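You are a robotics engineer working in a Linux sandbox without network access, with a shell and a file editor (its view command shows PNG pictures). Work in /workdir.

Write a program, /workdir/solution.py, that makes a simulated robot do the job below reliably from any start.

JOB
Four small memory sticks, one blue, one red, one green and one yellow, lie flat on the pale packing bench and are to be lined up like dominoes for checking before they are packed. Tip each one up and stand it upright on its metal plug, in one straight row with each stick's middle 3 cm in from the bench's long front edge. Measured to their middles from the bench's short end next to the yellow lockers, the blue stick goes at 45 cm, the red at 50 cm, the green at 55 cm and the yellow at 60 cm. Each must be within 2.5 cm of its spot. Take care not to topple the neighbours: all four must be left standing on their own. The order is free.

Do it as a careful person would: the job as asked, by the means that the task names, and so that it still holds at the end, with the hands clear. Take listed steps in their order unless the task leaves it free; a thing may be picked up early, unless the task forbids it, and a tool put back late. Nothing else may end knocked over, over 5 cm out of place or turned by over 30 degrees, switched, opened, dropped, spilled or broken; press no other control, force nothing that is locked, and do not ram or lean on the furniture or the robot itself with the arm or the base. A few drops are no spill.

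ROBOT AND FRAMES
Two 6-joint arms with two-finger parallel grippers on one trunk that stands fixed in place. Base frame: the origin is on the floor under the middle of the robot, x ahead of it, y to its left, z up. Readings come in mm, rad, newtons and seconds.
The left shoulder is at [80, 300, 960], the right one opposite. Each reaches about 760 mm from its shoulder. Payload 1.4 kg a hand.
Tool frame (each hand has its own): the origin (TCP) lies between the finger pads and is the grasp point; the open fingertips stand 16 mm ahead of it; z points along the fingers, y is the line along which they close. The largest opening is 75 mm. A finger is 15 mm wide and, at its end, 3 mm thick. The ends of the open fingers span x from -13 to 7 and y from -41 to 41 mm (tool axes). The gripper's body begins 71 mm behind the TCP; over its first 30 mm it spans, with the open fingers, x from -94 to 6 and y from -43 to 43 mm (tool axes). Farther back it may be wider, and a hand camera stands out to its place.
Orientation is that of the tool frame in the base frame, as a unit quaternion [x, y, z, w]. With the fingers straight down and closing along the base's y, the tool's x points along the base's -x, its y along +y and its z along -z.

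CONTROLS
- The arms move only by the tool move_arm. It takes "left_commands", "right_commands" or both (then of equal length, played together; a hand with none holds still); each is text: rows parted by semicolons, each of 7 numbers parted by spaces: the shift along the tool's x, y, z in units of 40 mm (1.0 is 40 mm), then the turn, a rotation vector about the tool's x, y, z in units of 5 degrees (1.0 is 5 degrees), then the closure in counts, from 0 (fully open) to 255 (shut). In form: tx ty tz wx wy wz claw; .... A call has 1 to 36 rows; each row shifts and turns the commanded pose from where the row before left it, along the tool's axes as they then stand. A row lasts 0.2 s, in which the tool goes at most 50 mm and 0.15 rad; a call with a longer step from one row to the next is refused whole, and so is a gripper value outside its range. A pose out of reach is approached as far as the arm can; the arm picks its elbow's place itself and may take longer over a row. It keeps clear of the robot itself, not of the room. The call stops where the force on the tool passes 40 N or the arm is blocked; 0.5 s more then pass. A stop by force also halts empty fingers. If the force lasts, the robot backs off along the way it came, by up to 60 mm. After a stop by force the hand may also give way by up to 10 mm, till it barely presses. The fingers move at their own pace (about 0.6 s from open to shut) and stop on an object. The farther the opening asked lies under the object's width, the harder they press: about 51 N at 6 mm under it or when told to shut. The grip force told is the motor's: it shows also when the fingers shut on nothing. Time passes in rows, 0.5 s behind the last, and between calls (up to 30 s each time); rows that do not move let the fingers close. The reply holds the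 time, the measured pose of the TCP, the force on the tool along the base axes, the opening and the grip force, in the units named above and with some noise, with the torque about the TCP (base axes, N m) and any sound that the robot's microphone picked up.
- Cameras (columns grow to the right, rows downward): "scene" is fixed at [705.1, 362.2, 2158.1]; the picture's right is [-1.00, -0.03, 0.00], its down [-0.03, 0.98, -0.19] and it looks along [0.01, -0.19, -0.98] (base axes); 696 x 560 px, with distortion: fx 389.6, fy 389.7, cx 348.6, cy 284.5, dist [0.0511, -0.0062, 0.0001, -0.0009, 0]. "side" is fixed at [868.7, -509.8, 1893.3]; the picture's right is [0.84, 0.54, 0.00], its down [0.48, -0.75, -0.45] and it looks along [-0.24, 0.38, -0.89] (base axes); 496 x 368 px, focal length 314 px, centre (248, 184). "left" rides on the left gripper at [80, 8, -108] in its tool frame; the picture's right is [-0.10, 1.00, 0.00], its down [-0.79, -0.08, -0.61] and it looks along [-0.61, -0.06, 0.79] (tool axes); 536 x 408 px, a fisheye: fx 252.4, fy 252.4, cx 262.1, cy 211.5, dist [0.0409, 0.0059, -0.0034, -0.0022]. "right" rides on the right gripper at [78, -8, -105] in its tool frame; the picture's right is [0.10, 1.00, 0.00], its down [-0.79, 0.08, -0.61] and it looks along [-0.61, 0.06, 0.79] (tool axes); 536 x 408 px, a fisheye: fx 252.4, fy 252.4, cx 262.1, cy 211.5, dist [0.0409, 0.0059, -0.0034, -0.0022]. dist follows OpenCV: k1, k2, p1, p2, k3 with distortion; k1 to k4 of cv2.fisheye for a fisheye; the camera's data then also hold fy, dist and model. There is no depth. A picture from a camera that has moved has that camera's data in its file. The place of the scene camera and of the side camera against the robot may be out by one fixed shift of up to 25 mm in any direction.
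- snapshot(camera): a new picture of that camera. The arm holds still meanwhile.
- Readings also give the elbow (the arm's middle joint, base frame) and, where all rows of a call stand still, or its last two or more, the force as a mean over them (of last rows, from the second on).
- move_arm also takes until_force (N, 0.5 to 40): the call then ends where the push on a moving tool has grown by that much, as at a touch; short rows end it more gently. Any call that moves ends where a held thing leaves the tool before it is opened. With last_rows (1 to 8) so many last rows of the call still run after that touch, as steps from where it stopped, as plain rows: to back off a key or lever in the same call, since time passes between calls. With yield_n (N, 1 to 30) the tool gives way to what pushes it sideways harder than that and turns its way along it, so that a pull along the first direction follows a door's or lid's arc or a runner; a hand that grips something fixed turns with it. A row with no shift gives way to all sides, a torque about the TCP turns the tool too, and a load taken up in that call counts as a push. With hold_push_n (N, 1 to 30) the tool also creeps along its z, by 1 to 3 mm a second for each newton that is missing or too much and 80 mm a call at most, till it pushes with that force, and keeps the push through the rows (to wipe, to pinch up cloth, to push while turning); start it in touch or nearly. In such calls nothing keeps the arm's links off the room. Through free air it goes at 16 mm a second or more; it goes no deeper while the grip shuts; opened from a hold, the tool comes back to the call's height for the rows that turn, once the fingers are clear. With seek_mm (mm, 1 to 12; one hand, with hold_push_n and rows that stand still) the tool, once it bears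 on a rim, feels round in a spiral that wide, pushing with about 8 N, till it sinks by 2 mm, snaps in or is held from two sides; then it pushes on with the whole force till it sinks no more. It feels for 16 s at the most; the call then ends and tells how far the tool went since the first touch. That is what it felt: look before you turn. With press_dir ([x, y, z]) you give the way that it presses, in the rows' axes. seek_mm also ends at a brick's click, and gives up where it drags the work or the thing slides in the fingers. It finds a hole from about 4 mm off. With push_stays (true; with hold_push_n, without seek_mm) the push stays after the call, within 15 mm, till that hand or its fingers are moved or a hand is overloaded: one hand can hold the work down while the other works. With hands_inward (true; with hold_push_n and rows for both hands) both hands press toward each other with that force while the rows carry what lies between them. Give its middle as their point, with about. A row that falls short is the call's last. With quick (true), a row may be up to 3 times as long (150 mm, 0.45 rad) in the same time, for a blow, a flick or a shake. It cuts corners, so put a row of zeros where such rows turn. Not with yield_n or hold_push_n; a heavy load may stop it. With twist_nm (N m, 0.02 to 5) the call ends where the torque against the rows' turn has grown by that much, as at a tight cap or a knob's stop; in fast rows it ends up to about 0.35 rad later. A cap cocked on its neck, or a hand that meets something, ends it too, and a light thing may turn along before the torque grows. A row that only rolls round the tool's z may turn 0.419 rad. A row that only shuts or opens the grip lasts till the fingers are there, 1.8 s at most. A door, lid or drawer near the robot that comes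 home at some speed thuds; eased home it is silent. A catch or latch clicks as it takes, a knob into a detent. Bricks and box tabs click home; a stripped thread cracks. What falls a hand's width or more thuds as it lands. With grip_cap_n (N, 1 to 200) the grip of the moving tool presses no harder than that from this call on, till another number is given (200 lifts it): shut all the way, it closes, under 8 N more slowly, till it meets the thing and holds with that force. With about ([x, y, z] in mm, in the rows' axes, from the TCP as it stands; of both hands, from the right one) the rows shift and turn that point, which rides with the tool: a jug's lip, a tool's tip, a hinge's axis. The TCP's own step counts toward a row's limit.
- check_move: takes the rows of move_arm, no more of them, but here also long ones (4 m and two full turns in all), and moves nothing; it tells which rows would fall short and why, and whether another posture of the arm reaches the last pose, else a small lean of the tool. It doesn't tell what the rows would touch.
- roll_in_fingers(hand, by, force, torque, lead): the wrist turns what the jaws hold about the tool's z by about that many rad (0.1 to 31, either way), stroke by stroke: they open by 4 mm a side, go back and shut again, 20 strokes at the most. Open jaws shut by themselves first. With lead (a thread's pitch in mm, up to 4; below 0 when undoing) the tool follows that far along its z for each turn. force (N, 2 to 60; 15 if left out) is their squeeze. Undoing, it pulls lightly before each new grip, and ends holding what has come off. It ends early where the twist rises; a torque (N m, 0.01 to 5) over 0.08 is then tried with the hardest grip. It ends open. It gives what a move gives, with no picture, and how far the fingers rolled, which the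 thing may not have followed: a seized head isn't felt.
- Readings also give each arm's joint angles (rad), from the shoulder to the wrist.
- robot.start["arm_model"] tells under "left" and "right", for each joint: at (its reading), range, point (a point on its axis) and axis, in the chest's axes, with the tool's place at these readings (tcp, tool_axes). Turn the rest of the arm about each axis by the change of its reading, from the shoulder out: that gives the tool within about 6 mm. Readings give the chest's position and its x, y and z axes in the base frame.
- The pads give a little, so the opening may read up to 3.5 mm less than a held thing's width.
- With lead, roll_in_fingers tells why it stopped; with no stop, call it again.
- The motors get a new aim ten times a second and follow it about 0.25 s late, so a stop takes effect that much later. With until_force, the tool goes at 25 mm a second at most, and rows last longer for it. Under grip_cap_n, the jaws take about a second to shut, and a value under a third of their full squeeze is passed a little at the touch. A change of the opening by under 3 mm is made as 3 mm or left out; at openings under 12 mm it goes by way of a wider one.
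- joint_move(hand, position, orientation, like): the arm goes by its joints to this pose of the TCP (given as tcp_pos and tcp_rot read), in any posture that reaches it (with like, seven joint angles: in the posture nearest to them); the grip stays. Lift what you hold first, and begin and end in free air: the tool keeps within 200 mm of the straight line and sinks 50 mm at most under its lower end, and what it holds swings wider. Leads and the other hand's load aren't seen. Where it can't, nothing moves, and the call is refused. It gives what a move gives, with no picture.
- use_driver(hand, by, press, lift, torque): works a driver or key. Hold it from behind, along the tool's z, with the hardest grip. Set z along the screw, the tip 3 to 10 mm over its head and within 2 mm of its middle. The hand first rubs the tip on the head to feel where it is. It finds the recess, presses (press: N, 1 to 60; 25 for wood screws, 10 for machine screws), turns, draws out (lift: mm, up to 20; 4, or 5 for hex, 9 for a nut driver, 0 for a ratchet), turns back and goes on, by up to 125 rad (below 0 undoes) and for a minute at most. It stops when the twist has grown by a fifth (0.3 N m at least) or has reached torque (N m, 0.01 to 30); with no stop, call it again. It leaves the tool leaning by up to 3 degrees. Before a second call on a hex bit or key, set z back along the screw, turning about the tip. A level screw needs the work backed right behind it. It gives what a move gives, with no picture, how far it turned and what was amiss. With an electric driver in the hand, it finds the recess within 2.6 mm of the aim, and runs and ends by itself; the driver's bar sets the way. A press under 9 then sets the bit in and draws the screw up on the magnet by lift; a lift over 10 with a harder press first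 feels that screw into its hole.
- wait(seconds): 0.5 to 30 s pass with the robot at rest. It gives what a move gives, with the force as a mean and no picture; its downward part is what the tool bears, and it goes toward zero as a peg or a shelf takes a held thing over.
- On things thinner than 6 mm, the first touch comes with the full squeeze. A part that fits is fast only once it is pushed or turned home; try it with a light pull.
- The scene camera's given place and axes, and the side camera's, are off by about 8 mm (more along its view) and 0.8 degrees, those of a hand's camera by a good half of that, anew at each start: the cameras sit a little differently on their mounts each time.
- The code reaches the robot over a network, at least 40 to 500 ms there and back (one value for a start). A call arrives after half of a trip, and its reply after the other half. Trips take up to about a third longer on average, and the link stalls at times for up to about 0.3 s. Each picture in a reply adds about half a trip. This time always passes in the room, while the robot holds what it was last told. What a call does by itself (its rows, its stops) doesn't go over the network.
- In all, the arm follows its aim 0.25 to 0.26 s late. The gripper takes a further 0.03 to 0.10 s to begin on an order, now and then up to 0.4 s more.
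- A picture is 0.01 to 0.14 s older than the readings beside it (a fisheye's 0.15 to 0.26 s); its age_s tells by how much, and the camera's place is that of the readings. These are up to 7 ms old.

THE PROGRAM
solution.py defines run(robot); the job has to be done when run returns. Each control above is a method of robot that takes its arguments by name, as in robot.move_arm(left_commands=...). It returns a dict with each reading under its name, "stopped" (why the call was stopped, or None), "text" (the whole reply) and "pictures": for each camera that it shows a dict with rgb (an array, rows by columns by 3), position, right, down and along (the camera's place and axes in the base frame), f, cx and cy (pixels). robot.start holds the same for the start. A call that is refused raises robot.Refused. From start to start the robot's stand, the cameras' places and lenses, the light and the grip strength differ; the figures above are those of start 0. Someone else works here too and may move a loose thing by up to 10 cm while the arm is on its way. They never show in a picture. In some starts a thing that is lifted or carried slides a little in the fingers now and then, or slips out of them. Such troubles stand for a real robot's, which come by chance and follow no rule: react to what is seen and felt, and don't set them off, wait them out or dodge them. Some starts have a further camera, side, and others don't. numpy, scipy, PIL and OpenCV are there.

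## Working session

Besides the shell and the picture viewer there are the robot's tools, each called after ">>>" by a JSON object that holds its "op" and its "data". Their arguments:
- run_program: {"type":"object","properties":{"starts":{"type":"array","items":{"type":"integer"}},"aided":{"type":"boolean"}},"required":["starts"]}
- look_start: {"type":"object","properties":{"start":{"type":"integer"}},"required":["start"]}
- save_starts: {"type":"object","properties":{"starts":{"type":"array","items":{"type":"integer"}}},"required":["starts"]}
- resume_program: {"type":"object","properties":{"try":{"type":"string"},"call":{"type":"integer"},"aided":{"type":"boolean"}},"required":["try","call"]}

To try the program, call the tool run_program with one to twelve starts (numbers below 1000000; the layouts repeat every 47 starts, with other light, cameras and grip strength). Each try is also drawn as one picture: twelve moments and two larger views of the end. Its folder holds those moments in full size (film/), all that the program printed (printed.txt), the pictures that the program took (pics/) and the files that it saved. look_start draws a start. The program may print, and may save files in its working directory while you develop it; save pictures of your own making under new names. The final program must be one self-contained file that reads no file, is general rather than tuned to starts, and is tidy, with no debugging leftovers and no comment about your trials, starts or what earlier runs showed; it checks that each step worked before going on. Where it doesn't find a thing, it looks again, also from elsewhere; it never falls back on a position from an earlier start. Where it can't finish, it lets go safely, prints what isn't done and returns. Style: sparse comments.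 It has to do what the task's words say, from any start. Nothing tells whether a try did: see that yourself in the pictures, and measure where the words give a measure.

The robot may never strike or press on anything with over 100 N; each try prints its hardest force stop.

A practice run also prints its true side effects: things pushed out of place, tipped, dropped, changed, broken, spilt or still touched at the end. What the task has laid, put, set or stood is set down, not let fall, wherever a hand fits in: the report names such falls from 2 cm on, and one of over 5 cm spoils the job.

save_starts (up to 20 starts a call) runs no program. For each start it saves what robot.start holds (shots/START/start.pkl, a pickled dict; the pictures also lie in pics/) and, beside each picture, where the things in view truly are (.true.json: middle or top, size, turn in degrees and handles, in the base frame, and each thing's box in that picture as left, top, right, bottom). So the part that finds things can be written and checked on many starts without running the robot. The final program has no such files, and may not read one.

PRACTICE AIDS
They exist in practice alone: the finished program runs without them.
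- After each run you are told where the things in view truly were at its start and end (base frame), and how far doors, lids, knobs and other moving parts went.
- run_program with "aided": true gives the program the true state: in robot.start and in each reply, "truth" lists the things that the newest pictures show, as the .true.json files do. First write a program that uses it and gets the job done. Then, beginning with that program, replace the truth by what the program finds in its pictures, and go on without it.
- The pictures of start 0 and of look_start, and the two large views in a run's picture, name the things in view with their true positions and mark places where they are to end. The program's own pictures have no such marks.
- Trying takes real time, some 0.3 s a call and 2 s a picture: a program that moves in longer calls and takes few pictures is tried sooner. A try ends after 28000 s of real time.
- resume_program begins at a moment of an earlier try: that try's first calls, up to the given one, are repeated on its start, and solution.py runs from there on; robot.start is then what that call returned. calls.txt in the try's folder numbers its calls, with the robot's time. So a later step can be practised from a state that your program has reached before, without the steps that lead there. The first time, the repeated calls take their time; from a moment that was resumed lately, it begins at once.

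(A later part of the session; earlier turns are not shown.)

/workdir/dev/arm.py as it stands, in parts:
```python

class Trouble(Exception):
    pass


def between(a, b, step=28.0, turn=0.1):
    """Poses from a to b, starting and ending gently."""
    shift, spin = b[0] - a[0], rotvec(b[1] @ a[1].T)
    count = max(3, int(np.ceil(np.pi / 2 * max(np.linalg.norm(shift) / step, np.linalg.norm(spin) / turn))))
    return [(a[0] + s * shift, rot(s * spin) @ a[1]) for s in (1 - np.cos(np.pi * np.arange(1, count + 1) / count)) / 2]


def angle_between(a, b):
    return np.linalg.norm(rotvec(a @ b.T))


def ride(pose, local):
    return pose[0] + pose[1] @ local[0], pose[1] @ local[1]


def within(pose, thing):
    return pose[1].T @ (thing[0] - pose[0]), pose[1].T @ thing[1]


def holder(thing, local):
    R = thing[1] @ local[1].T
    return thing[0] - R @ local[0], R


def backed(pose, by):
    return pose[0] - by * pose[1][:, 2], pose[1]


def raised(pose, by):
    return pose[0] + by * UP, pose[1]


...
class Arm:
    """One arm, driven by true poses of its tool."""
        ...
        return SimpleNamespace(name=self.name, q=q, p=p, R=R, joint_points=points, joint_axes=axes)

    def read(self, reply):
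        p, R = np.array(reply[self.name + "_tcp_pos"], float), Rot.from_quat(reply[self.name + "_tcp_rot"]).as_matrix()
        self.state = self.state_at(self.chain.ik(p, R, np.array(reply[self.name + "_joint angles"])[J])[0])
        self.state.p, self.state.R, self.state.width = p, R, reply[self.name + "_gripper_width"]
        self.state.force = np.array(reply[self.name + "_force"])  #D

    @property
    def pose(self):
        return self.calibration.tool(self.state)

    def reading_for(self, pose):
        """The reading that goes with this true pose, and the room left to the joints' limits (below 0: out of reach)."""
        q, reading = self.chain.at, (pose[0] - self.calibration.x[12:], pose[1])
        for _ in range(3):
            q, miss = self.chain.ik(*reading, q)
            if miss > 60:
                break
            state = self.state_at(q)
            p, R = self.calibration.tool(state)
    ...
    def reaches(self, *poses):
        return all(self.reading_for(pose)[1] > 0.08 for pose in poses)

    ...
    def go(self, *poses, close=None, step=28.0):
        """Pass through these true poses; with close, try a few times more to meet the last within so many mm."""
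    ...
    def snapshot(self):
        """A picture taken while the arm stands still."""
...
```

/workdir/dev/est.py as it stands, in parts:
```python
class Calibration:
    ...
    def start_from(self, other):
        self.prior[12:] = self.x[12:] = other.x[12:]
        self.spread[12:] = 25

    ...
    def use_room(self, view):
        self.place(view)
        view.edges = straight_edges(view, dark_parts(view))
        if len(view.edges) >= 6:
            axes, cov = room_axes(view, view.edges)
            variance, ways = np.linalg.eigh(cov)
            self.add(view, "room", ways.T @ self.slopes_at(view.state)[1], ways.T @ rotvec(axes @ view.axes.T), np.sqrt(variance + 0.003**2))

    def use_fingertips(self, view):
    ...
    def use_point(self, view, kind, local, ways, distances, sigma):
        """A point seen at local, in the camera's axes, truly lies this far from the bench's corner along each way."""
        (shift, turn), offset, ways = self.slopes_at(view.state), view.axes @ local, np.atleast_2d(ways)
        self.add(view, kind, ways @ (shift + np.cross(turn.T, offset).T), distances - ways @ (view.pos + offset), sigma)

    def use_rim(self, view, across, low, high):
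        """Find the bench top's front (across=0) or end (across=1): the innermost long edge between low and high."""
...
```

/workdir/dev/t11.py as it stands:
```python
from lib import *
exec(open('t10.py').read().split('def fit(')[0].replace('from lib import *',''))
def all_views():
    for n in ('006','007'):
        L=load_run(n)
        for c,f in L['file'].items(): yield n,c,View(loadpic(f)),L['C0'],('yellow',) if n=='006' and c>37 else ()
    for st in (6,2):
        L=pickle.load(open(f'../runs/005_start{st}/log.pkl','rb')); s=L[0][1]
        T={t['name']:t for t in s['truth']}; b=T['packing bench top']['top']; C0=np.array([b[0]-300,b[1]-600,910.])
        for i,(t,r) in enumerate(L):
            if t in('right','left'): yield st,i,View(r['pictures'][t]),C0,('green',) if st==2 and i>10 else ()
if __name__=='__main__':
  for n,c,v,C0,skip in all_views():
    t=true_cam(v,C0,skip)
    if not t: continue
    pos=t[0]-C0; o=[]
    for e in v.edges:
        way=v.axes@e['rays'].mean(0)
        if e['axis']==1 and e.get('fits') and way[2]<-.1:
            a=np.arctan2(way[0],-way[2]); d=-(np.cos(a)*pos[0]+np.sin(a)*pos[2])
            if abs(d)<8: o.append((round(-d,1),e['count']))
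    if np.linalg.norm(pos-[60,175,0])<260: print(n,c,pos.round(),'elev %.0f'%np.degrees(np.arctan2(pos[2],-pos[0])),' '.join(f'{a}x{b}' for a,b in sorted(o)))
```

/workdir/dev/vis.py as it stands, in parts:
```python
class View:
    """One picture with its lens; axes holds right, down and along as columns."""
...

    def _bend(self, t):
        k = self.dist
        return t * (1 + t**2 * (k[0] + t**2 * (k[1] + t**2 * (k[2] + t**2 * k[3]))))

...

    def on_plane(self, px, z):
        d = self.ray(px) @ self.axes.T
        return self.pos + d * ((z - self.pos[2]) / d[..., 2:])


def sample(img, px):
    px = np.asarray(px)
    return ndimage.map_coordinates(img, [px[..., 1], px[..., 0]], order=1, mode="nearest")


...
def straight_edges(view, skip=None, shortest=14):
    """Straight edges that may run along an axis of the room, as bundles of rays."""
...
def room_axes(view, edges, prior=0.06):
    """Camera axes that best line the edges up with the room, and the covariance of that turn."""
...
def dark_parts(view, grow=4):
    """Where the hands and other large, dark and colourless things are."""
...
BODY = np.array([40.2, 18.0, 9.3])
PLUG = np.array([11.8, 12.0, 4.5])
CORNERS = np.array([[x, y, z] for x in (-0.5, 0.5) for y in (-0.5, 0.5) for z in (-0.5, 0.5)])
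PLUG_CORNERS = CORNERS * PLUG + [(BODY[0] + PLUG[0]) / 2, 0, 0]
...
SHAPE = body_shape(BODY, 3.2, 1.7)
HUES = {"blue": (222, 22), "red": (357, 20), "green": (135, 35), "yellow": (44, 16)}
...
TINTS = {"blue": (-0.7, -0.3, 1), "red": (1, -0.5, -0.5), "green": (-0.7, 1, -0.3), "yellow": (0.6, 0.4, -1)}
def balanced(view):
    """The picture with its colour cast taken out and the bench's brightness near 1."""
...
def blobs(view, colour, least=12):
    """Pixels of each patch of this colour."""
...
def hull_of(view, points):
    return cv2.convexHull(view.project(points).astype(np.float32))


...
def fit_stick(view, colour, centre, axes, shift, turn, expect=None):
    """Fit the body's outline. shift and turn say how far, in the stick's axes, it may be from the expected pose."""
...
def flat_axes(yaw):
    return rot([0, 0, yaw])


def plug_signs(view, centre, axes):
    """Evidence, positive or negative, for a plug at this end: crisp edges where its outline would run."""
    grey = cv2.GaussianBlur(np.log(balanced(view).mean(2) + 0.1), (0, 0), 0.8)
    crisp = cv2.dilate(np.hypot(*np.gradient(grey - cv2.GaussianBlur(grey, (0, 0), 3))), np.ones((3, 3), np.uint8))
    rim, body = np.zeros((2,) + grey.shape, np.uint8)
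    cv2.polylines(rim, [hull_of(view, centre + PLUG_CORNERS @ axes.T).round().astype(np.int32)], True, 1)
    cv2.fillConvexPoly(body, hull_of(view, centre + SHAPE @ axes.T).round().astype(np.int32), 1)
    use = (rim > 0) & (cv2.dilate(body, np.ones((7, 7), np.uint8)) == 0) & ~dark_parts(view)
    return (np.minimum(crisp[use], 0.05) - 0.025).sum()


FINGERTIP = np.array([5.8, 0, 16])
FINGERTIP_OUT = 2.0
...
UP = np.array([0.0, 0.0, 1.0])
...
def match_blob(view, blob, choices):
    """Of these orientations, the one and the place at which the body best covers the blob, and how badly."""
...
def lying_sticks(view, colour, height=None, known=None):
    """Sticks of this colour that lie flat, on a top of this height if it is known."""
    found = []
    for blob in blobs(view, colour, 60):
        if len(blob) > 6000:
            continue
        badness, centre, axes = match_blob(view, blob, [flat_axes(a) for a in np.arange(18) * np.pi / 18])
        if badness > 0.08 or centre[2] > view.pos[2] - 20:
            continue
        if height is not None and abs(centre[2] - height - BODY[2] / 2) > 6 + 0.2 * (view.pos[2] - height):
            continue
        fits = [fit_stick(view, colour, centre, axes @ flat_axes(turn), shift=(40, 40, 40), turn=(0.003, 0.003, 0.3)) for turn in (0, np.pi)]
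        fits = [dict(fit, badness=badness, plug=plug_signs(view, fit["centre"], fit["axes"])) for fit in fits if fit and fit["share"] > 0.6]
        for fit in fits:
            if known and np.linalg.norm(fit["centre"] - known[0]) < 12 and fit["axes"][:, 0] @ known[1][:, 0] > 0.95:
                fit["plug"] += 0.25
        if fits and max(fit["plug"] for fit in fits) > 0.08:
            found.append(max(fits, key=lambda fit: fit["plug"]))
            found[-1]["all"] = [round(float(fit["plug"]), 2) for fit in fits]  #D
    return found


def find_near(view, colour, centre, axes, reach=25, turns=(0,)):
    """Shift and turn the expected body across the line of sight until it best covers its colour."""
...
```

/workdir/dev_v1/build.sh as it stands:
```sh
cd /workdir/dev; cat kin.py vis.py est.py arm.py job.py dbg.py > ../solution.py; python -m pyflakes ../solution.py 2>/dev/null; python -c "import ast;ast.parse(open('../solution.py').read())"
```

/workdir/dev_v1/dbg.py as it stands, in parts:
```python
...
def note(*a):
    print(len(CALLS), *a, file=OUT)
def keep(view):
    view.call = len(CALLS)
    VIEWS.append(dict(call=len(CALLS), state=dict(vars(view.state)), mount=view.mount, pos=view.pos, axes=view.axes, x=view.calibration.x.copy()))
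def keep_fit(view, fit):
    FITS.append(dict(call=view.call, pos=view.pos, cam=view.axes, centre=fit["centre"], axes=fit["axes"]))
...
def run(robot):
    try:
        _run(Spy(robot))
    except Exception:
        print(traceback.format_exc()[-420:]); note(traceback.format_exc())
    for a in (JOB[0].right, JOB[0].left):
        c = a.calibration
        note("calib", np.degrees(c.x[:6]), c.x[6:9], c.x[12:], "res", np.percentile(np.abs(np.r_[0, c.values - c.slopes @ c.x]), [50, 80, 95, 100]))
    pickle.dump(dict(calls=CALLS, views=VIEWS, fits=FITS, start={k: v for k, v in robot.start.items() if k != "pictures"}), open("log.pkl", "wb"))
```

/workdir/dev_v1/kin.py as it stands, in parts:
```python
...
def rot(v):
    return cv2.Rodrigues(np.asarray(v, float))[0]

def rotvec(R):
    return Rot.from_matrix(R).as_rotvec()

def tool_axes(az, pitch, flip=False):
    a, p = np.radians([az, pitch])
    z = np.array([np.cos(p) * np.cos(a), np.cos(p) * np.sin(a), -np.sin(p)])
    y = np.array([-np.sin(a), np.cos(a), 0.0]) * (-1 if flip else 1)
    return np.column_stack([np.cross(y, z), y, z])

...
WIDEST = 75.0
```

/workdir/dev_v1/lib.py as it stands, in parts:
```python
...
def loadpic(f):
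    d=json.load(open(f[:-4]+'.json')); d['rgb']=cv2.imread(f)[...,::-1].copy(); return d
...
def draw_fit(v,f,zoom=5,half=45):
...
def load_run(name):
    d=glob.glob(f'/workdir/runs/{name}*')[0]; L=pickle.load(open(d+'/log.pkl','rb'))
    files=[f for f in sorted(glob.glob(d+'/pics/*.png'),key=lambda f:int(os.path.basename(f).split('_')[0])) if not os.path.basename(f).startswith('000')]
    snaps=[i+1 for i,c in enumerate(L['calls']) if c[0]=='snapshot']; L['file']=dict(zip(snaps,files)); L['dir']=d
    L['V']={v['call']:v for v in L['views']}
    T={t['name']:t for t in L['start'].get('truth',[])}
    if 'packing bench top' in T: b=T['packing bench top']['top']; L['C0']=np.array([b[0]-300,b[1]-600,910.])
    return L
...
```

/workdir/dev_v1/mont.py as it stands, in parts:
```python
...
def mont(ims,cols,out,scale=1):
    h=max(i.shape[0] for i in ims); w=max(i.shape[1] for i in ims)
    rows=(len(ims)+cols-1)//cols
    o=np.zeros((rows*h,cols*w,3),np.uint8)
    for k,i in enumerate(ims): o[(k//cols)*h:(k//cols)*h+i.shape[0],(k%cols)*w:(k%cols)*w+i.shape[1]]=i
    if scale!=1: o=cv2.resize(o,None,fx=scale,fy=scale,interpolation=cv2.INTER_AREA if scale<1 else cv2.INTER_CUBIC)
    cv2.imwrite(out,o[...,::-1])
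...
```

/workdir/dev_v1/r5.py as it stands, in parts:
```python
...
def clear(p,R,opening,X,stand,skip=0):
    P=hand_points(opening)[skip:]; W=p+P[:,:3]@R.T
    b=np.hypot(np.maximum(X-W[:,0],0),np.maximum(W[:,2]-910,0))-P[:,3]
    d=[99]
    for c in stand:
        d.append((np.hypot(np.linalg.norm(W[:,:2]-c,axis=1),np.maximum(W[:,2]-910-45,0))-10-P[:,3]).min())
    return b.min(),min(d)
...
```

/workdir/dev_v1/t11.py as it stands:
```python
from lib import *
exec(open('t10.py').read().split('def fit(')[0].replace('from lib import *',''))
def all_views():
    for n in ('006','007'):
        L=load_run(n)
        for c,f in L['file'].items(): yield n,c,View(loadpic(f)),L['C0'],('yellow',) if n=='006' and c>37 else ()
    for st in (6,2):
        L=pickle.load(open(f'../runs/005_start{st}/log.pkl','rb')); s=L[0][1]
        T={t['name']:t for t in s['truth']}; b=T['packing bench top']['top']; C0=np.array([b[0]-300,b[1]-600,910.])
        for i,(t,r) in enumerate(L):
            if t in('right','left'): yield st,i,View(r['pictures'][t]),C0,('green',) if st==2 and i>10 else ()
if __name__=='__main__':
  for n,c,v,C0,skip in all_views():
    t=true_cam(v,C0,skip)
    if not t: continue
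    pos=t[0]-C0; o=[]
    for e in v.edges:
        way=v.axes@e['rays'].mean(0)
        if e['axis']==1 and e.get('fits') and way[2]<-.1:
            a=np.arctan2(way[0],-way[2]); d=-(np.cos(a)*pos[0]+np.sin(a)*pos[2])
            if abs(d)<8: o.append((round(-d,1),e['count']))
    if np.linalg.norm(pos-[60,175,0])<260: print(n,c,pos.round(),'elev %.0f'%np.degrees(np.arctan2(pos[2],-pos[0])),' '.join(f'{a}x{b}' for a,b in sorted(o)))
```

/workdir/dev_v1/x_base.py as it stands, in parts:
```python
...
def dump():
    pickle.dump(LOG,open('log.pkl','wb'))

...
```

```bash
cd /workdir/dev; cat > t17.py <<'EOF'
from t11 import *
import itertools
def views():
    yield from all_views()
    L=load_run('008')
    for c,f in L['file'].items(): yield '008',c,View(loadpic(f)),L['C0'],('yellow',) if c>24 else ()
data=[]
for n,c,v,C0,skip in views():
    v.edges=straight_edges(v,dark_parts(v)); v.axes,C=room_axes(v,v.edges)
    for k,col in enumerate(HUES):
        want=C0+[59.7,101.1+50*k,4.5]
        if col in skip and n!=2: continue
        for blob in blobs(v,col,60):
            if len(blob)>6000: continue
            badness,centre,axes=match_blob(v,blob,[flat_axes(a) for a in np.arange(18)*np.pi/18])
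            if badness>.08 or np.linalg.norm(centre-want)>(120 if col=='green' and n==2 else 70) or np.linalg.norm(centre-v.pos)>380: continue
            if axes[0,0]>0: axes=axes@flat_axes(np.pi)
            fits=[fit_stick(v,col,centre,axes@flat_axes(t),shift=(40,40,40),turn=(.003,.003,.3)) for t in (0,np.pi)]
            if all(fits) and fits[0]['axes'][:,0]@flat_axes(np.radians(200))[:,0]>.97: data.append((n,c,col,v,fits))
pickle.dump(data,open('plug.pkl','wb')); print(len(data))
EOF
python t17.py; cat > t18.py <<'EOF'
from lib import *
data=pickle.load(open('plug.pkl','rb'))
sc=np.array([[plug_signs(v,f['centre'],f['axes']) for f in fits] for n,c,col,v,fits in data]); m=sc[:,0]-sc[:,1]
print(np.percentile(m,[0,1,5,10,50]),np.percentile(sc[:,0],[0,1,5,10,50]),np.percentile(sc[:,1],[50,90,95,99,100]))
ims=[]
for i in np.argsort(m)[:12]:
    n,c,col,v,fits=data[i]; print(n,c,col,sc[i],[round(f['share'],2) for f in fits])
    ims+=[draw_fit(v,f,4,32) for f in fits]
mont(ims,6,'../m1.png')
EOF
python t18.py
```

```text
245
[-0.11 -0.01  0.16  0.24  0.56] [-0.12 -0.01  0.09  0.18  0.44] [-0.13  0.1   0.16  0.21  0.42]
2 31 yellow [0.   0.11] [0.87, 0.88]
6 8 green [-0.12 -0.01] [1.0, 0.86]
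008 105 green [0.18 0.22] [0.99, 0.81]
2 8 green [-0.03 -0.04] [1.0, 0.85]
006 20 yellow [ 0.04 -0.01] [0.94, 0.85]
2 12 green [0.12 0.05] [0.9, 0.78]
2 10 green [0.25 0.17] [0.96, 0.82]
007 5 green [0.23 0.13] [0.96, 0.83]
006 5 green [0.23 0.13] [0.96, 0.85]
2 18 green [0.15 0.02] [0.99, 0.89]
2 20 green [0.15 0.02] [1.0, 0.89]
6 10 green [0.22 0.08] [1.0, 0.83]
```

View /workdir/m1.png

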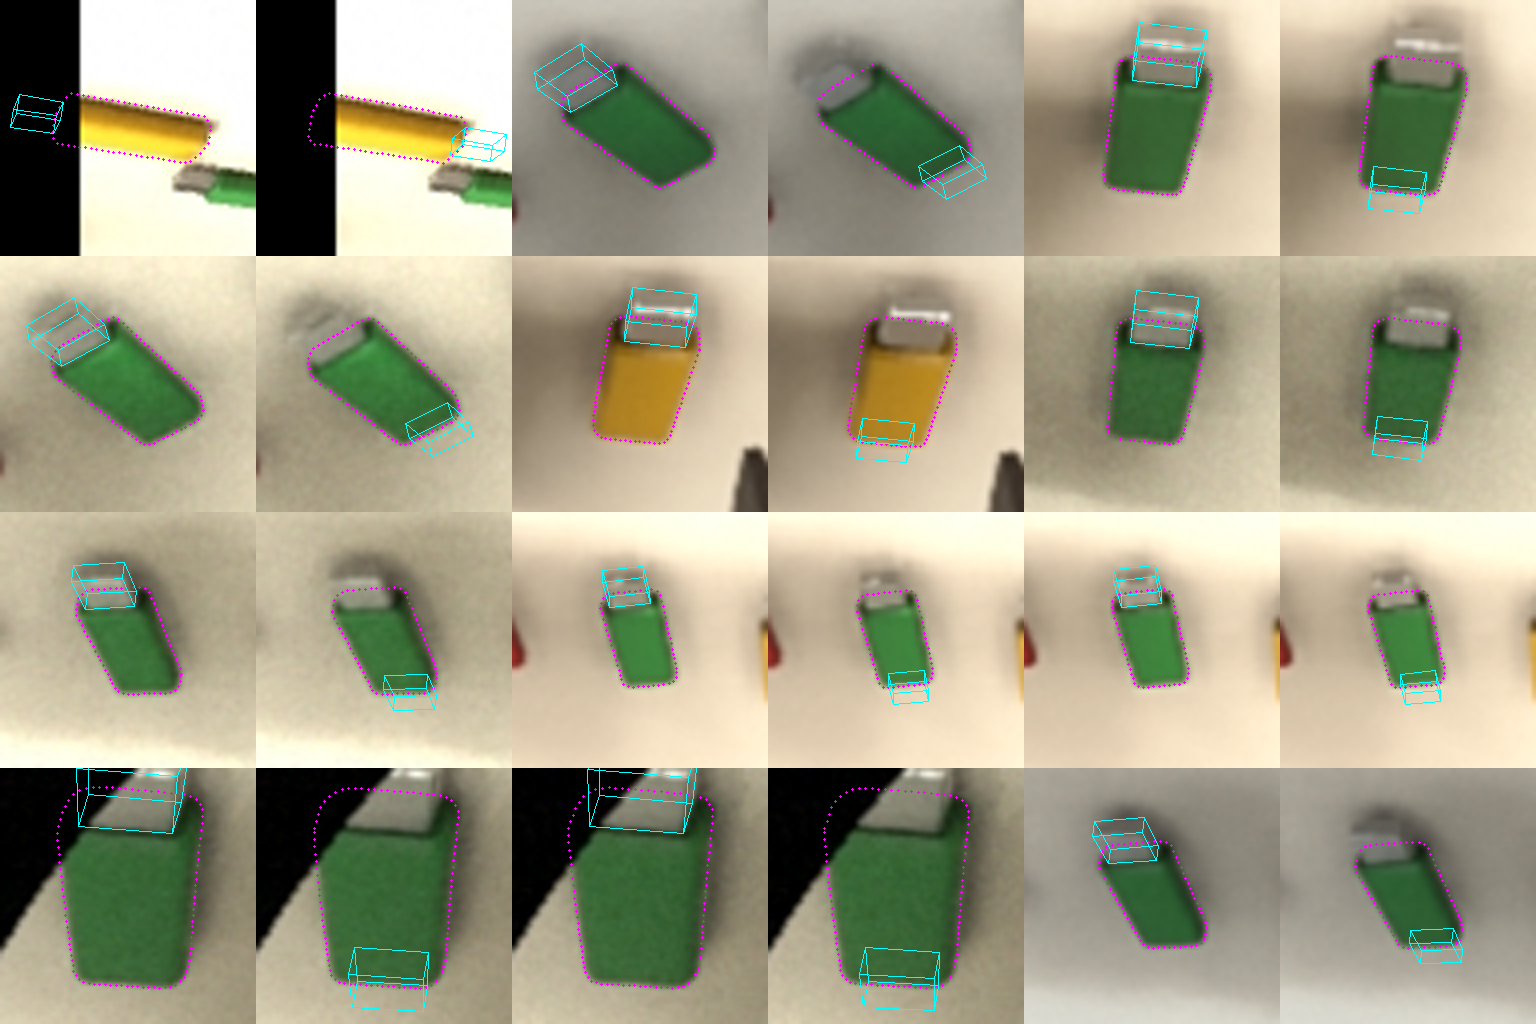

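```bash
cd /workdir/dev; python - <<'EOF'
s=open('/workdir/dev/vis.py').read()
old=s[s.index("def plug_signs"):s.index("FINGERTIP = ")]
new='''def plug_signs(view, colour, centre, axes):
    """Evidence, for or against, of a plug at this end: crisp edges along its outline, and a notch in the colour."""
    rgb = balanced(view)
    rim, plug, body = np.zeros((3,) + rgb.shape[:2], np.uint8)
    shape = hull_of(view, centre + PLUG_CORNERS @ axes.T).round().astype(np.int32)
    cv2.polylines(rim, [shape], True, 1)
    cv2.fillConvexPoly(plug, shape, 1)
    cv2.fillConvexPoly(body, hull_of(view, centre + SHAPE @ axes.T).round().astype(np.int32), 1)
    around = ((cv2.dilate(body, np.ones((5, 5), np.uint8)) == 0) & ~dark_parts(view, grow=3)).astype(np.float32)
    fine, coarse = (cv2.GaussianBlur(np.log(rgb.mean(2) + 0.1) * around, (0, 0), blur) / (cv2.GaussianBlur(around, (0, 0), blur) + 1e-6) for blur in (0.8, 3))
    inner = cv2.erode(around, np.ones((3, 3), np.uint8))
    crisp = cv2.dilate(np.hypot(*np.gradient(fine - coarse)) * inner, np.ones((3, 3), np.uint8))
    signs = (np.minimum(crisp[rim * inner > 0], 0.04) - 0.015).sum()
    if (view.pos - centre) @ axes[:, 0] > BODY[0] / 2:
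        tint = rgb @ TINTS[colour] / (rgb.max(2) + 0.05)
        signs += 0.02 * np.clip(1 - 2 * tint[plug * body > 0] / np.median(tint[body > 0]), -1, 1).sum()
    return signs


'''
s=s.replace(old,new).replace('plug_signs(view, fit["centre"]','plug_signs(view, colour, fit["centre"]')
open('/workdir/dev/vis.py','w').write(s)
EOF
sed -i 's/plug_signs(v,f/plug_signs(v,col,f/' t18.py; python t18.py
```

```text
[-0.16  0.18  0.43  0.54  1.55] [-0.05  0.    0.4   0.47  1.39] [-0.18 -0.06  0.    0.22  0.57]
2 31 yellow [0.   0.16] [0.87, 0.88]
6 31 yellow [-0.05 -0.14] [0.79, 0.81]
008 15 yellow [ 0.01 -0.14] [0.81, 0.79]
007 15 yellow [ 0.   -0.22] [0.65, 0.64]
6 9 blue [ 0.   -0.25] [0.97, 0.81]
008 30 blue [0.4 0.1] [1.0, 1.0]
008 53 green [0.9  0.57] [0.79, 0.8]
008 39 blue [0.45 0.11] [1.0, 1.0]
6 17 red [ 0.38 -0.  ] [1.0, 1.0]
6 22 red [ 0.35 -0.05] [1.0, 0.98]
008 37 blue [0.51 0.11] [1.0, 1.0]
008 46 blue [0.55 0.13] [1.0, 1.0]
```

View /workdir/m1.png

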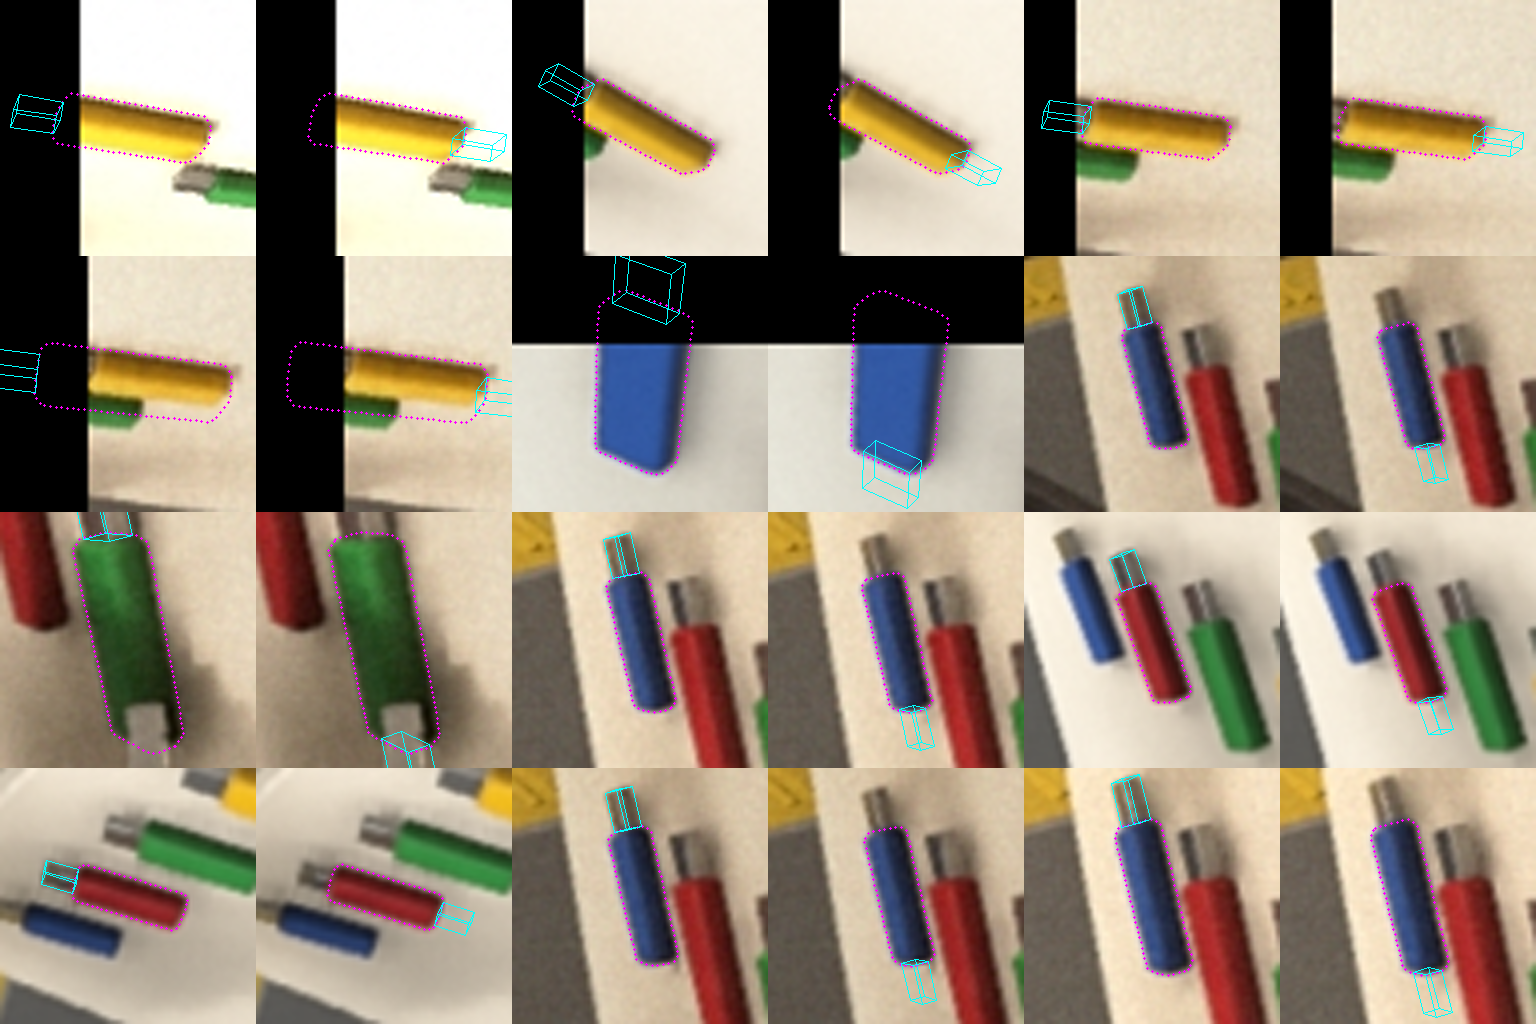

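```bash
cd /workdir/dev; python - <<'EOF'
s=open('/workdir/dev/vis.py').read()
s=s.replace('''        if len(blob) > 6000:
''','''        if len(blob) > 6000 or blob.min() < 3 or (blob.max(0) > np.array(view.rgb.shape[1::-1]) - 4).any():
''').replace('fit["plug"] += 0.25','fit["plug"] += 0.4').replace('for fit in fits) > 0.08','for fit in fits) > 0.25')
s=s.replace('''    def _bend(self, t):''','''    @property
    def pose(self):
        return self.pos, self.axes

    def _bend(self, t):''')
old=s[s.index("    def on_plane"):s.index("def sample")]
s=s.replace("\n"+old,"\n\n")
open('/workdir/dev/vis.py','w').write(s)
EOF
cat > job.py <<'EOF'


SPOTS = {"yellow": 600.0, "green": 550.0, "red": 500.0, "blue": 450.0}
INSET = 30.0
FOOT = BODY[0] / 2 + PLUG[0]
LENGTH = BODY[0] + PLUG[0]
STICK_CORNERS = np.vstack([CORNERS * BODY, PLUG_CORNERS])
UPRIGHT = np.column_stack([-UP, [1, 0, 0], [0, -1, 0]])


def hand_shape(opening):
    """Balls (x, y, z, radius in the tool frame) that stand for fingers, gripper, wrist and camera."""
    balls = [[x, side * (opening / 2 + out * (3 + back / 4)), 16 - back, 0]
             for back in (0, 7, 14, 22, 32, 44, 58, 72, 87) for x in np.linspace(7, -1 - back, 2 + back // 10)
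             for side in (-1, 1) for out in (0, 1)]
    balls += [[x, y, z, 8] for x in np.linspace(-86, -2, 6) for y in (-35, -12, 12, 35) for z in (-79, -93)]
    balls += [[-44, 0, z, r] for z, r in ((-115, 38), (-140, 40), (-166, 50), (-200, 50))]
    balls += [[x, 0, -108, r] for x, r in ((20, 12), (40, 12), (60, 12), (80, 20))]
    return np.array(balls, float)


def over(x, y, z, heading, pitch):
    return np.array([x, y, z], float), tool_axes(heading, pitch)


def flat_grip(side, pitch):
    """The tool in a lying stick's axes, coming from the plug's side (0) or so many quarter turns further round."""
    tip = [(13, 0), (PLUG[0] / 2, 3), (-8, 0), (PLUG[0] / 2, -3)][side]
    R = tool_axes(180 + 90 * side, pitch)
    return np.array([*tip, -3.5]) - R @ FINGERTIP, R


def face_grip():
    """The tool in a stick's axes when it takes the stick by its broad faces, from the side of the tail."""
    z = np.array([np.cos(np.radians(50)), np.sin(np.radians(50)), 0])
    R = np.column_stack([np.cross([0, 0, -1], z), [0, 0, -1], z])
    return np.array([-1, 5, 0]) - R @ FINGERTIP, R


def squared(held):
    """The held pose once the pads have centred the stick and turned it flat against them."""
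    way = held[1][:, np.abs(held[1][1]).argmax()]
    R = rot(np.cross(way, [0, np.sign(way[1]), 0])) @ held[1]
    middle = held[0] + held[1][:, 0] * PLUG[0] / 2
    return middle * [1, 0, 1] - R[:, 0] * PLUG[0] / 2, R


def yaw_of(stick):
    return np.degrees(np.arctan2(stick[1][1, 0], stick[1][0, 0])) % 360


class Job:
    def __init__(self, robot):
        self.robot = robot
        self.left, self.right = Arm(robot, "left"), Arm(robot, "right")
        self.bench_known = False
        self.sticks = {}

    # Seeing

    def look(self, arm, doubt=20):
        view = arm.snapshot()
        view.calibration = arm.calibration
        arm.calibration.use_room(view)
        if self.bench_known:
            before = view.pos  #D
            rims = [arm.calibration.use_rim(view, k, -doubt, doubt) for k in (0, 1)]
            note(f"  look {arm.name} rims", rims, "moved", view.pos - before)  #D
        keep(view)  #D
        return view

    def spot_lying(self, view, colours):
        """Note the sticks that lie on the bench in this view; they also tell the bench's height."""
        found = {}
        for colour in colours:
            fits = lying_sticks(view, colour, 0 if self.bench_known else None, self.sticks.get(colour))
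            fits = [fit for fit in fits if fit["centre"][1] < min(view.pos[1] + 350, 740 if self.bench_known else np.inf)]
            if fits:
                fit = max(fits, key=lambda fit: fit["share"] - 5 * fit["badness"])
                found[colour] = within(view.pose, (fit["centre"], fit["axes"])), 0.5 + 1.5 * np.sqrt(fit["cov"][2, 2])
                keep_fit(view, fit)  #D
        for colour, (local, doubt) in found.items():
            view.calibration.use_point(view, ("height", colour), local[0], UP, BODY[2] / 2, doubt)
        for colour, (local, _) in found.items():
            centre, axes = stick = ride(view.pose, local)
            known = self.sticks.get(colour)
            if known is None or view.calibration is self.right.calibration or np.linalg.norm(local[0]) < 200 or np.linalg.norm(centre - known[0]) > 20:
                self.sticks[colour] = centre, flat_axes(np.radians(yaw_of(stick)))
            note(f"  {colour} lies", centre, "yaw %.1f" % yaw_of(stick))  #D
        return found

    def spot_near(self, view, colour, expected, shift, turn, reach=20, turns=(0,)):
        start = find_near(view, colour, *expected, reach, turns)
        fit = start and fit_stick(view, colour, *start, shift=np.full(3, shift), turn=turn, expect=expected)
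        note(f"  {colour} near:", fit and (expected[1].T @ (fit["centre"] - expected[0]), np.degrees(rotvec(expected[1].T @ fit["axes"])), fit["count"], round(float(fit["share"]), 2)))  #D
        keep_fit(view, fit or dict(centre=expected[0], axes=expected[1]))  #D
        return (fit["centre"], fit["axes"]) if fit and fit["share"] > 0.5 and fit["count"] > 15 else None

    # Moving

    def clearance(self, pose, opening, ignore=None, held=None):
        """Least gap from a hand in this pose, and what it holds, to the bench and the sticks on it."""
        balls = hand_shape(opening)
        if held is not None:
            balls = np.vstack([balls, np.column_stack([held[0] + STICK_CORNERS @ held[1].T, np.zeros(len(STICK_CORNERS))])])
        at = pose[0] + balls[:, :3] @ pose[1].T
        outside = [at * [-1, -1, 1]]
        outside += [np.abs((at - centre) @ axes - [PLUG[0] / 2, 0, 0]) - (BODY + [PLUG[0], 0, 0]) / 2
                    for colour, (centre, axes) in self.sticks.items() if colour != ignore]
        outside = np.array(outside)
        return (np.linalg.norm(np.maximum(outside, 0), axis=2) + np.minimum(outside.max(2), 0) - balls[:, 3]).min()

    def travel(self, arm, goal, close=None):
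        """Go to the goal by the lowest way that keeps clear."""
        start, opening = arm.pose, max(arm.state.width, arm.opening) if arm.held is None else arm.state.width

        def gap(poses):
            return min(self.clearance(pose, opening, held=arm.held) for a, b in zip([start] + poses, poses) for pose in between(a, b, 15, 0.1))

        needed = min(15, min(self.clearance(pose, opening, held=arm.held) for pose in (start, goal)) - 2)
        ways = [[goal], [(start[0], goal[1]), goal], [(goal[0], start[1]), goal]]
        ways += [[raised(start, lift), raised(goal, lift), goal] for lift in (15, 35, 70, 120)]
        way = next((way for way in ways if gap(way) >= needed), None)
        note(f"  travel {arm.name} way", [way is w for w in ways].index(True) if way else None, "needed %.0f" % needed)  #D
        if way is None:
            raise Trouble(f"the {arm.name} hand has no clear way")
        arm.go(*way, close=close)

    def park(self, arm, beside=None):
        """Take a hand out of the other's way; beside is how far along the bench that one will work."""
        if arm is self.left:
            goal = over(-30, max(450, (beside or 0) + 220), 110, -35, 35)
        else:
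            goal = over(20, min(200, (beside or 1000) - 220), 100, 20, 55)
        if np.linalg.norm(goal[0] - arm.pose[0]) > 20:
            self.travel(arm, goal)

    def touch_down(self, arm):
        """Lower what the hand holds in small steps until the bench stops it."""
        start, heights = arm.pose, [arm.pose[0][2]]
        for depth in range(2, 30, 2):
            arm.go(raised(start, -depth))
            heights.append(arm.pose[0][2])
            note("   down", ride(arm.pose, arm.held)[0], "behind %.1f" % (heights[-1] - heights[0] + depth), arm.state.force)  #D
            if len(heights) > 3 and heights[-1] - (heights[0] - depth) > 4.5 and heights[-3] - heights[-1] < 1.3:
                arm.go(raised(arm.pose, -1))
                return
        raise Trouble(f"the {arm.colour} stick did not meet the bench")

    def close_on(self, arm, colour, stick, size):
        held = squared(within(arm.pose, stick))
        width = arm.grip(0)
        note("  width", width, "held", held[0])  #D
        if abs(width + 1.2 - size) > 3:
            raise Trouble(f"the {arm.name} hand's grip on the {colour} stick failed")
        arm.colour, arm.held = colour, held
        self.sticks.pop(colour, None)

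    def let_go(self, arm, opening, back):
        arm.grip(opening)
        arm.colour = arm.held = None
        arm.go(backed(arm.pose, back), step=10)

    # The steps

    def survey(self):
        """Find the bench and the sticks, and learn how each arm's readings are off."""
        for arm in (self.right, self.left):
            p, R = arm.pose
            arm.go((p + 100 * UP, R), (p * [1, 1, 0] + 1070 * UP, tool_axes(0, 60)))
        arm, p = self.right, self.right.state.p
        for y in (p[1] + 60, p[1] + 200, p[1] - 80):
            arm.go((np.array([p[0] + 30, y, p[2]]) + arm.calibration.x[12:], tool_axes(0, 55)))
            view = self.look(arm)
            arm.calibration.use_fingertips(view)
            if len(self.spot_lying(view, SPOTS)) >= 2:
                nearest = np.min([centre for centre, _ in self.sticks.values()], 0)
                if all([arm.calibration.use_rim(view, k, nearest[k] - 250, nearest[k] - 15) for k in (0, 1)]):
                    break
        else:
            raise Trouble("the bench's corner and the sticks were not found")
        self.bench_known = True
        self.sticks = {}
        self.spot_lying(view, SPOTS)
        self.travel(arm, over(30, 170, 95, 10, 55))
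        view = self.look(arm)
        arm.calibration.use_fingertips(view)
        self.spot_lying(view, SPOTS)
        self.travel(arm, over(-20, 60, 110, 0, 55))
        arm = self.left
        arm.calibration.start_from(self.right.calibration)
        for place, doubt in (((0, 560, 160, 0, 55), 70), ((30, 330, 130, -55, 45), 70), ((30, 520, 70, 0, 42), 30)):
            self.travel(arm, over(*place))
            view = self.look(arm, doubt)
            arm.calibration.use_fingertips(view)
            if place[1] < 400:
                known = dict(self.sticks)
                self.spot_lying(view, SPOTS)
                self.sticks.update(known)

    def search(self, colour):
        """Look for a lying stick, first where it was last seen."""
        places = [(self.right, over(x, y, 110, heading, 55)) for x, y, heading in ((20, 230, 10), (20, 80, 0), (20, 370, 30), (110, 150, 10))]
        places += [(self.left, over(x, y, 120, heading, 55)) for x, y, heading in ((20, 480, -10), (20, 630, 0), (40, 380, -45), (110, 560, 0))]
        last = self.last_seen.get(colour, places[0][1][0])
        for arm, pose in sorted(places, key=lambda place: np.linalg.norm(place[1][0] + [40, 0, 0] - last)):
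            self.park(self.other(arm), pose[0][1])
            self.travel(arm, pose)
            if colour in self.spot_lying(self.look(arm), [c for c in SPOTS if not self.stands(c)]):
                return
        raise Lost(f"the {colour} stick is nowhere to be seen")

    def other(self, arm):
        return self.left if arm is self.right else self.right

    def grip_for(self, arm, stick, side, colour):
        """The steepest grip on a lying stick from this side that is in reach and clear of the other sticks."""
        for pitch in (58, 54, 50, 46, 42):
            grip = flat_grip(side, pitch)
            pose = ride(stick, grip)
            if (min(self.clearance(p, WIDEST if side % 2 else 42, colour) for p in (raised(pose, 2), backed(pose, 25), backed(pose, 50))) > 1.5
                    and arm.reaches(pose, backed(pose, 50))):
                return grip
        return None

    def pick(self, arm, colour, side):
        """Take a lying stick; False if it now lies so that this grip will not do."""
        self.park(self.other(arm), self.sticks[colour][0][1])
        arm.opening = WIDEST if side % 2 else 42
        stage = 0
        for _ in range(12):
            before = self.sticks[colour]
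            grip = self.grip_for(arm, before, side, colour) if stage == 0 else grip
            if grip is None:
                return False
            if stage == 0:
                self.travel(arm, backed(ride(before, grip), 50))
            else:
                arm.go(raised(ride(before, grip), 14 if stage == 1 else 0), close=2, step=10)
            view = self.look(arm)
            if not self.spot_lying(view, [colour]):
                self.last_seen[colour] = self.sticks.pop(colour)[0]
                arm.go(raised(arm.pose, 40))
                return False
            stick = self.sticks[colour]
            off = ride(stick, grip)[0] - arm.pose[0]
            note("  grasp off", off @ stick[1])  #D
            if np.linalg.norm(stick[0] - before[0]) > (9 if stage else 25) or angle_between(stick[1], before[1]) > 0.2:
                self.spot_lying(view, [c for c in SPOTS if c != colour and not self.stands(c)])
                arm.go(raised(arm.pose, 30))
                stage = 0
            elif stage >= 2 and (np.linalg.norm(off[:2]) < 3 and off[2] > -1.8 or stage == 4):
                self.close_on(arm, colour, stick, LENGTH if side % 2 else BODY[1])
                arm.go(raised(arm.pose, 22), step=10)
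                return True
            else:
                stage += 1
        raise Trouble(f"the {colour} stick would not stay put")

    def free_places(self, colour):
        places = [np.array([x, y, BODY[2] / 2]) for y in (330, 280, 380, 230, 180, 130) for x in (75, 100)]
        return [p for p in places if all(np.linalg.norm((p - centre)[:2]) > 60 for c, (centre, _) in self.sticks.items() if c != colour)]

    def lay_better(self, colour):
        """Lay a stick down again, nearer to how the right hand can take it from the plug's side."""
        stick = self.sticks[colour]
        grips = [(arm, side, self.grip_for(arm, stick, side, colour)) for arm in (self.right, self.left) for side in (0, 2, 1, 3)]
        plans = ((arm, side, (place, flat_axes(np.radians(215 + turn))), grip)
                 for turn in sorted(range(-180, 180, 15), key=abs) for place in self.free_places(colour) for arm, side, grip in grips if grip)
        for arm, side, target, grip in plans:
            if self.clearance(raised(ride(target, grip), 2), WIDEST, colour) > 1.5 and arm.reaches(ride(target, grip), backed(ride(target, grip), 40)):
                break
        else:
            raise Lost(f"the {colour} stick lies out of reach")
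        note("  relay", arm.name, side, target[0], yaw_of(target))  #D
        if self.pick(arm, colour, side):
            self.park(self.other(arm), target[0][1])
            self.lay_down(arm, target)

    def lay_down(self, arm, target):
        colour = arm.colour
        self.travel(arm, holder(raised(target, 18), arm.held))
        arm.go(holder(raised(target, 7), arm.held), close=2, step=8)
        self.touch_down(arm)
        self.sticks[colour] = ride(arm.pose, arm.held)
        self.let_go(arm, min(WIDEST, arm.state.width + 22), 40)

    def check_hold(self):
        """See how the stick sits in the left hand now."""
        arm = self.left
        view = self.look(arm)
        seen = self.spot_near(view, arm.colour, ride(arm.pose, arm.held), 8, (0.01, 0.03, 0.02), reach=15)
        if not seen or arm.state.width < 4:
            raise Trouble(f"the {arm.colour} stick has left the left hand")
        moved = np.linalg.norm(within(arm.pose, seen)[0] - arm.held[0])
        arm.held = within(arm.pose, seen)
        note("  held", within(seen, arm.pose)[0], "width", arm.state.width)  #D
        return moved

    def meeting_pose(self):
        """A low pose for the stick in which both hands reach it with room to spare."""
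        def ease(stick):
            giver, taker = holder(stick, self.right.held), ride(stick, face_grip())
            gap = min(self.clearance(giver, 40, held=self.right.held), self.clearance(taker, 31), self.clearance(backed(taker, 45), 31))
            if gap < 8:
                return gap - 100
            return min(gap, 60 * min(self.right.reading_for(giver)[1], self.left.reading_for(taker)[1]), 20) - stick[0][2] / 5

        choices = [(np.array([x, y, z]), flat_axes(np.pi + np.radians(heading)) @ rot([0, np.radians(dip), 0]) @ rot([np.radians(roll), 0, 0]))
                   for (x, y, z), heading, dip, roll in itertools.product(((60, 290, 38), (60, 330, 38), (60, 310, 55)), (45, 55, 65), (4, 16, 28), (-8, -18))]
        best = max(choices, key=ease)
        note("  meeting", best[0], best[1][:, 0], "ease %.1f" % ease(best))  #D
        if ease(best) < -best[0][2] / 5:
            raise Trouble("the hands cannot meet")
        return best

    def hand_over(self):
        giver, taker, colour = self.right, self.left, self.right.colour
        self.travel(giver, holder(self.meeting_pose(), giver.held), close=3)
        self.look(giver)
        stick = ride(giver.pose, giver.held)
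        taker.opening = 31
        self.travel(taker, backed(ride(stick, face_grip()), 50))
        for stage, back in enumerate((22, 0, 0, 0, None)):
            view = self.look(taker)
            stick = self.spot_near(view, colour, stick, 8 if stage == 0 else 4, (0.01, 0.3 if stage == 0 else 0.05, 0.01),
                                   turns=(0, -0.2, 0.2, -0.4, 0.4) if stage == 0 else (0,))
            if not stick:
                raise Trouble(f"the left hand does not see the {colour} stick")
            local = within(view.pose, stick)
            if stage == 1:
                taker.calibration.use_point(view, "other hand", local[0], np.eye(3), ride(giver.pose, giver.held)[0], 2.5)
                stick = ride(view.pose, local)
            off = within(taker.pose, ride(stick, face_grip()))[0]
            note("  grasp off", off)  #D
            if back is None or stage >= 2 and abs(off[1]) < 2 and np.linalg.norm(off) < 3.2:
                break
            taker.go(backed(ride(stick, face_grip()), back), close=2, step=10)
        self.close_on(taker, colour, stick, BODY[2])
        self.let_go(giver, 42, 55)

    def stand_up(self):
        arm, colour = self.left, self.left.colour

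        def standing(height, inset=INSET):
            return holder((np.array([inset, SPOTS[colour], FOOT + height]), UPRIGHT), arm.held)

        def tilt():
            stick = ride(arm.pose, arm.held)
            note("  tilt", np.degrees(rotvec(stick[1] @ UPRIGHT.T)), "at", stick[0] - FOOT * UP)  #D
            return np.abs(np.degrees(rotvec(stick[1] @ UPRIGHT.T)))

        self.check_hold()
        self.travel(self.right, over(30, 190, 110, 60, 45))
        self.travel(arm, standing(16, INSET + 15))
        aside = [over(20, SPOTS[colour] - gap, 120, heading, pitch) for gap in (130, 160, 190, 220) for heading, pitch in ((78, 35), (65, 30))]
        self.travel(self.right, next((pose for pose in aside if self.right.reaches(pose)), aside[-1]))
        for _ in range(4):
            self.check_hold()
            self.check_lean()
            arm.go(standing(8), close=1.5, step=8)
            if self.check_hold() > 2 or tilt()[0] > 1.5:
                continue
            self.touch_down(arm)
            if self.check_hold() < 2.5 and tilt()[0] < 2.5 and tilt()[1] < 6:
                break
            arm.go(standing(12), step=8)
        else:
            raise Trouble(f"the {colour} stick could not be brought upright")
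        self.sticks[colour] = ride(arm.pose, arm.held)
        self.let_go(arm, 32, 60)
        if not self.check_standing(self.look(arm), colour):
            raise Trouble(f"the {colour} stick did not stay standing")

    def check_lean(self):
        """The left camera sees the held stick edge-on; the right one tells how it leans between the pads."""
        arm = self.left
        view = self.look(self.right)
        stick = ride(arm.pose, arm.held)
        seen = self.spot_near(view, arm.colour, stick, 8, (0.01, 0.01, 0.2), turns=(0, -0.25, 0.25, -0.5, 0.5))
        if seen:
            arm.held = arm.held[0], arm.held[1] @ flat_axes(rotvec(stick[1].T @ seen[1])[2])

    def check_standing(self, view, colour):
        centre = self.sticks.pop(colour)[0]
        self.last_seen[colour] = centre
        seen = self.spot_near(view, colour, (np.array([*centre[:2], FOOT]), UPRIGHT), 10, (0.1, 0.02, 0.02))
        if not seen or abs(seen[0][2] - FOOT) > 10:
            return False
        local = within(view.pose, seen)
        view.calibration.use_point(view, ("height", colour), local[0], UP, FOOT, 1.0)
        self.sticks[colour] = ride(view.pose, local)
        note(f"  {colour} stands", self.sticks[colour][0] - FOOT * UP)  #D
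        return True

    def check_row(self):
        standing = [colour for colour in SPOTS if self.stands(colour)]
        if standing:
            self.park(self.right, 450)
            self.travel(self.left, over(-50, 525, 110, 0, 45))
            view = self.look(self.left)
            for colour in standing:
                self.check_standing(view, colour)

    def stands(self, colour):
        return colour in self.sticks and self.sticks[colour][1][2, 0] < -0.9

    def bring(self, colour):
        """Do the next step towards this stick's standing on its spot."""
        if self.left.colour:
            return self.stand_up()
        if self.right.colour:
            return self.hand_over()
        if colour not in self.sticks:
            self.search(colour)
        if self.grip_for(self.right, self.sticks[colour], 0, colour):
            self.pick(self.right, colour, 0)
        else:
            self.lay_better(colour)

    def regroup(self):
        """After a mishap, find out what the hands still hold and free the empty ones."""
        reply = self.robot.wait(seconds=1.0)
        for arm in (self.left, self.right):
            arm.read(reply)
            if arm.colour and arm.state.width < 4:
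                self.last_seen[arm.colour] = ride(arm.pose, arm.held)[0]
                arm.colour = arm.held = None
        if self.left.colour and self.right.colour:
            self.let_go(self.right, 42, 55)
        for arm in (self.left, self.right):
            if not arm.colour:
                arm.grip(max(32, arm.opening))
                arm.go(backed(arm.pose, 50), step=12)
        if not self.left.colour and not self.right.colour:
            self.check_row()

    def run(self):
        self.last_seen = {}
        self.survey()
        mishaps = 0
        for _ in range(60):
            todo = [colour for colour in SPOTS if not self.stands(colour)]
            note("==", todo)  #D
            try:
                if todo:
                    self.bring(todo[0])
                    continue
                self.check_row()
                if all(map(self.stands, SPOTS)):
                    break
            except Trouble as trouble:
                print(trouble)
                note("TROUBLE", trouble)  #D
                mishaps += 1
                if mishaps > 3:  #D
                    raise  #D
                self.regroup()


def run(robot):
    Job(robot).run()
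EOF
python - <<'EOF'
s=open('/workdir/dev/arm.py').read()
s=s.replace('''class Trouble(Exception):
    pass
''','''class Trouble(Exception):
    """A step went wrong, but may be tried again."""


class Lost(Exception):
    """A stick cannot be found or reached."""
''')
open('/workdir/dev/arm.py','w').write(s)
s=open('/workdir/dev/dbg.py').read()
s=s.replace('''np.percentile(np.abs(np.r_[0, c.values - c.slopes @ c.x]), [50, 80, 95, 100]))''','''np.percentile(np.abs(np.concatenate([[0]] + [f[2][:, -1] - f[2][:, :-1] @ c.x for f in c.facts])), [50, 80, 95, 100]), "drag", a.drag.ravel() * 1e3)''')
open('/workdir/dev/dbg.py','w').write(s)
EOF
sh build.sh
```

```text
(no output)
```

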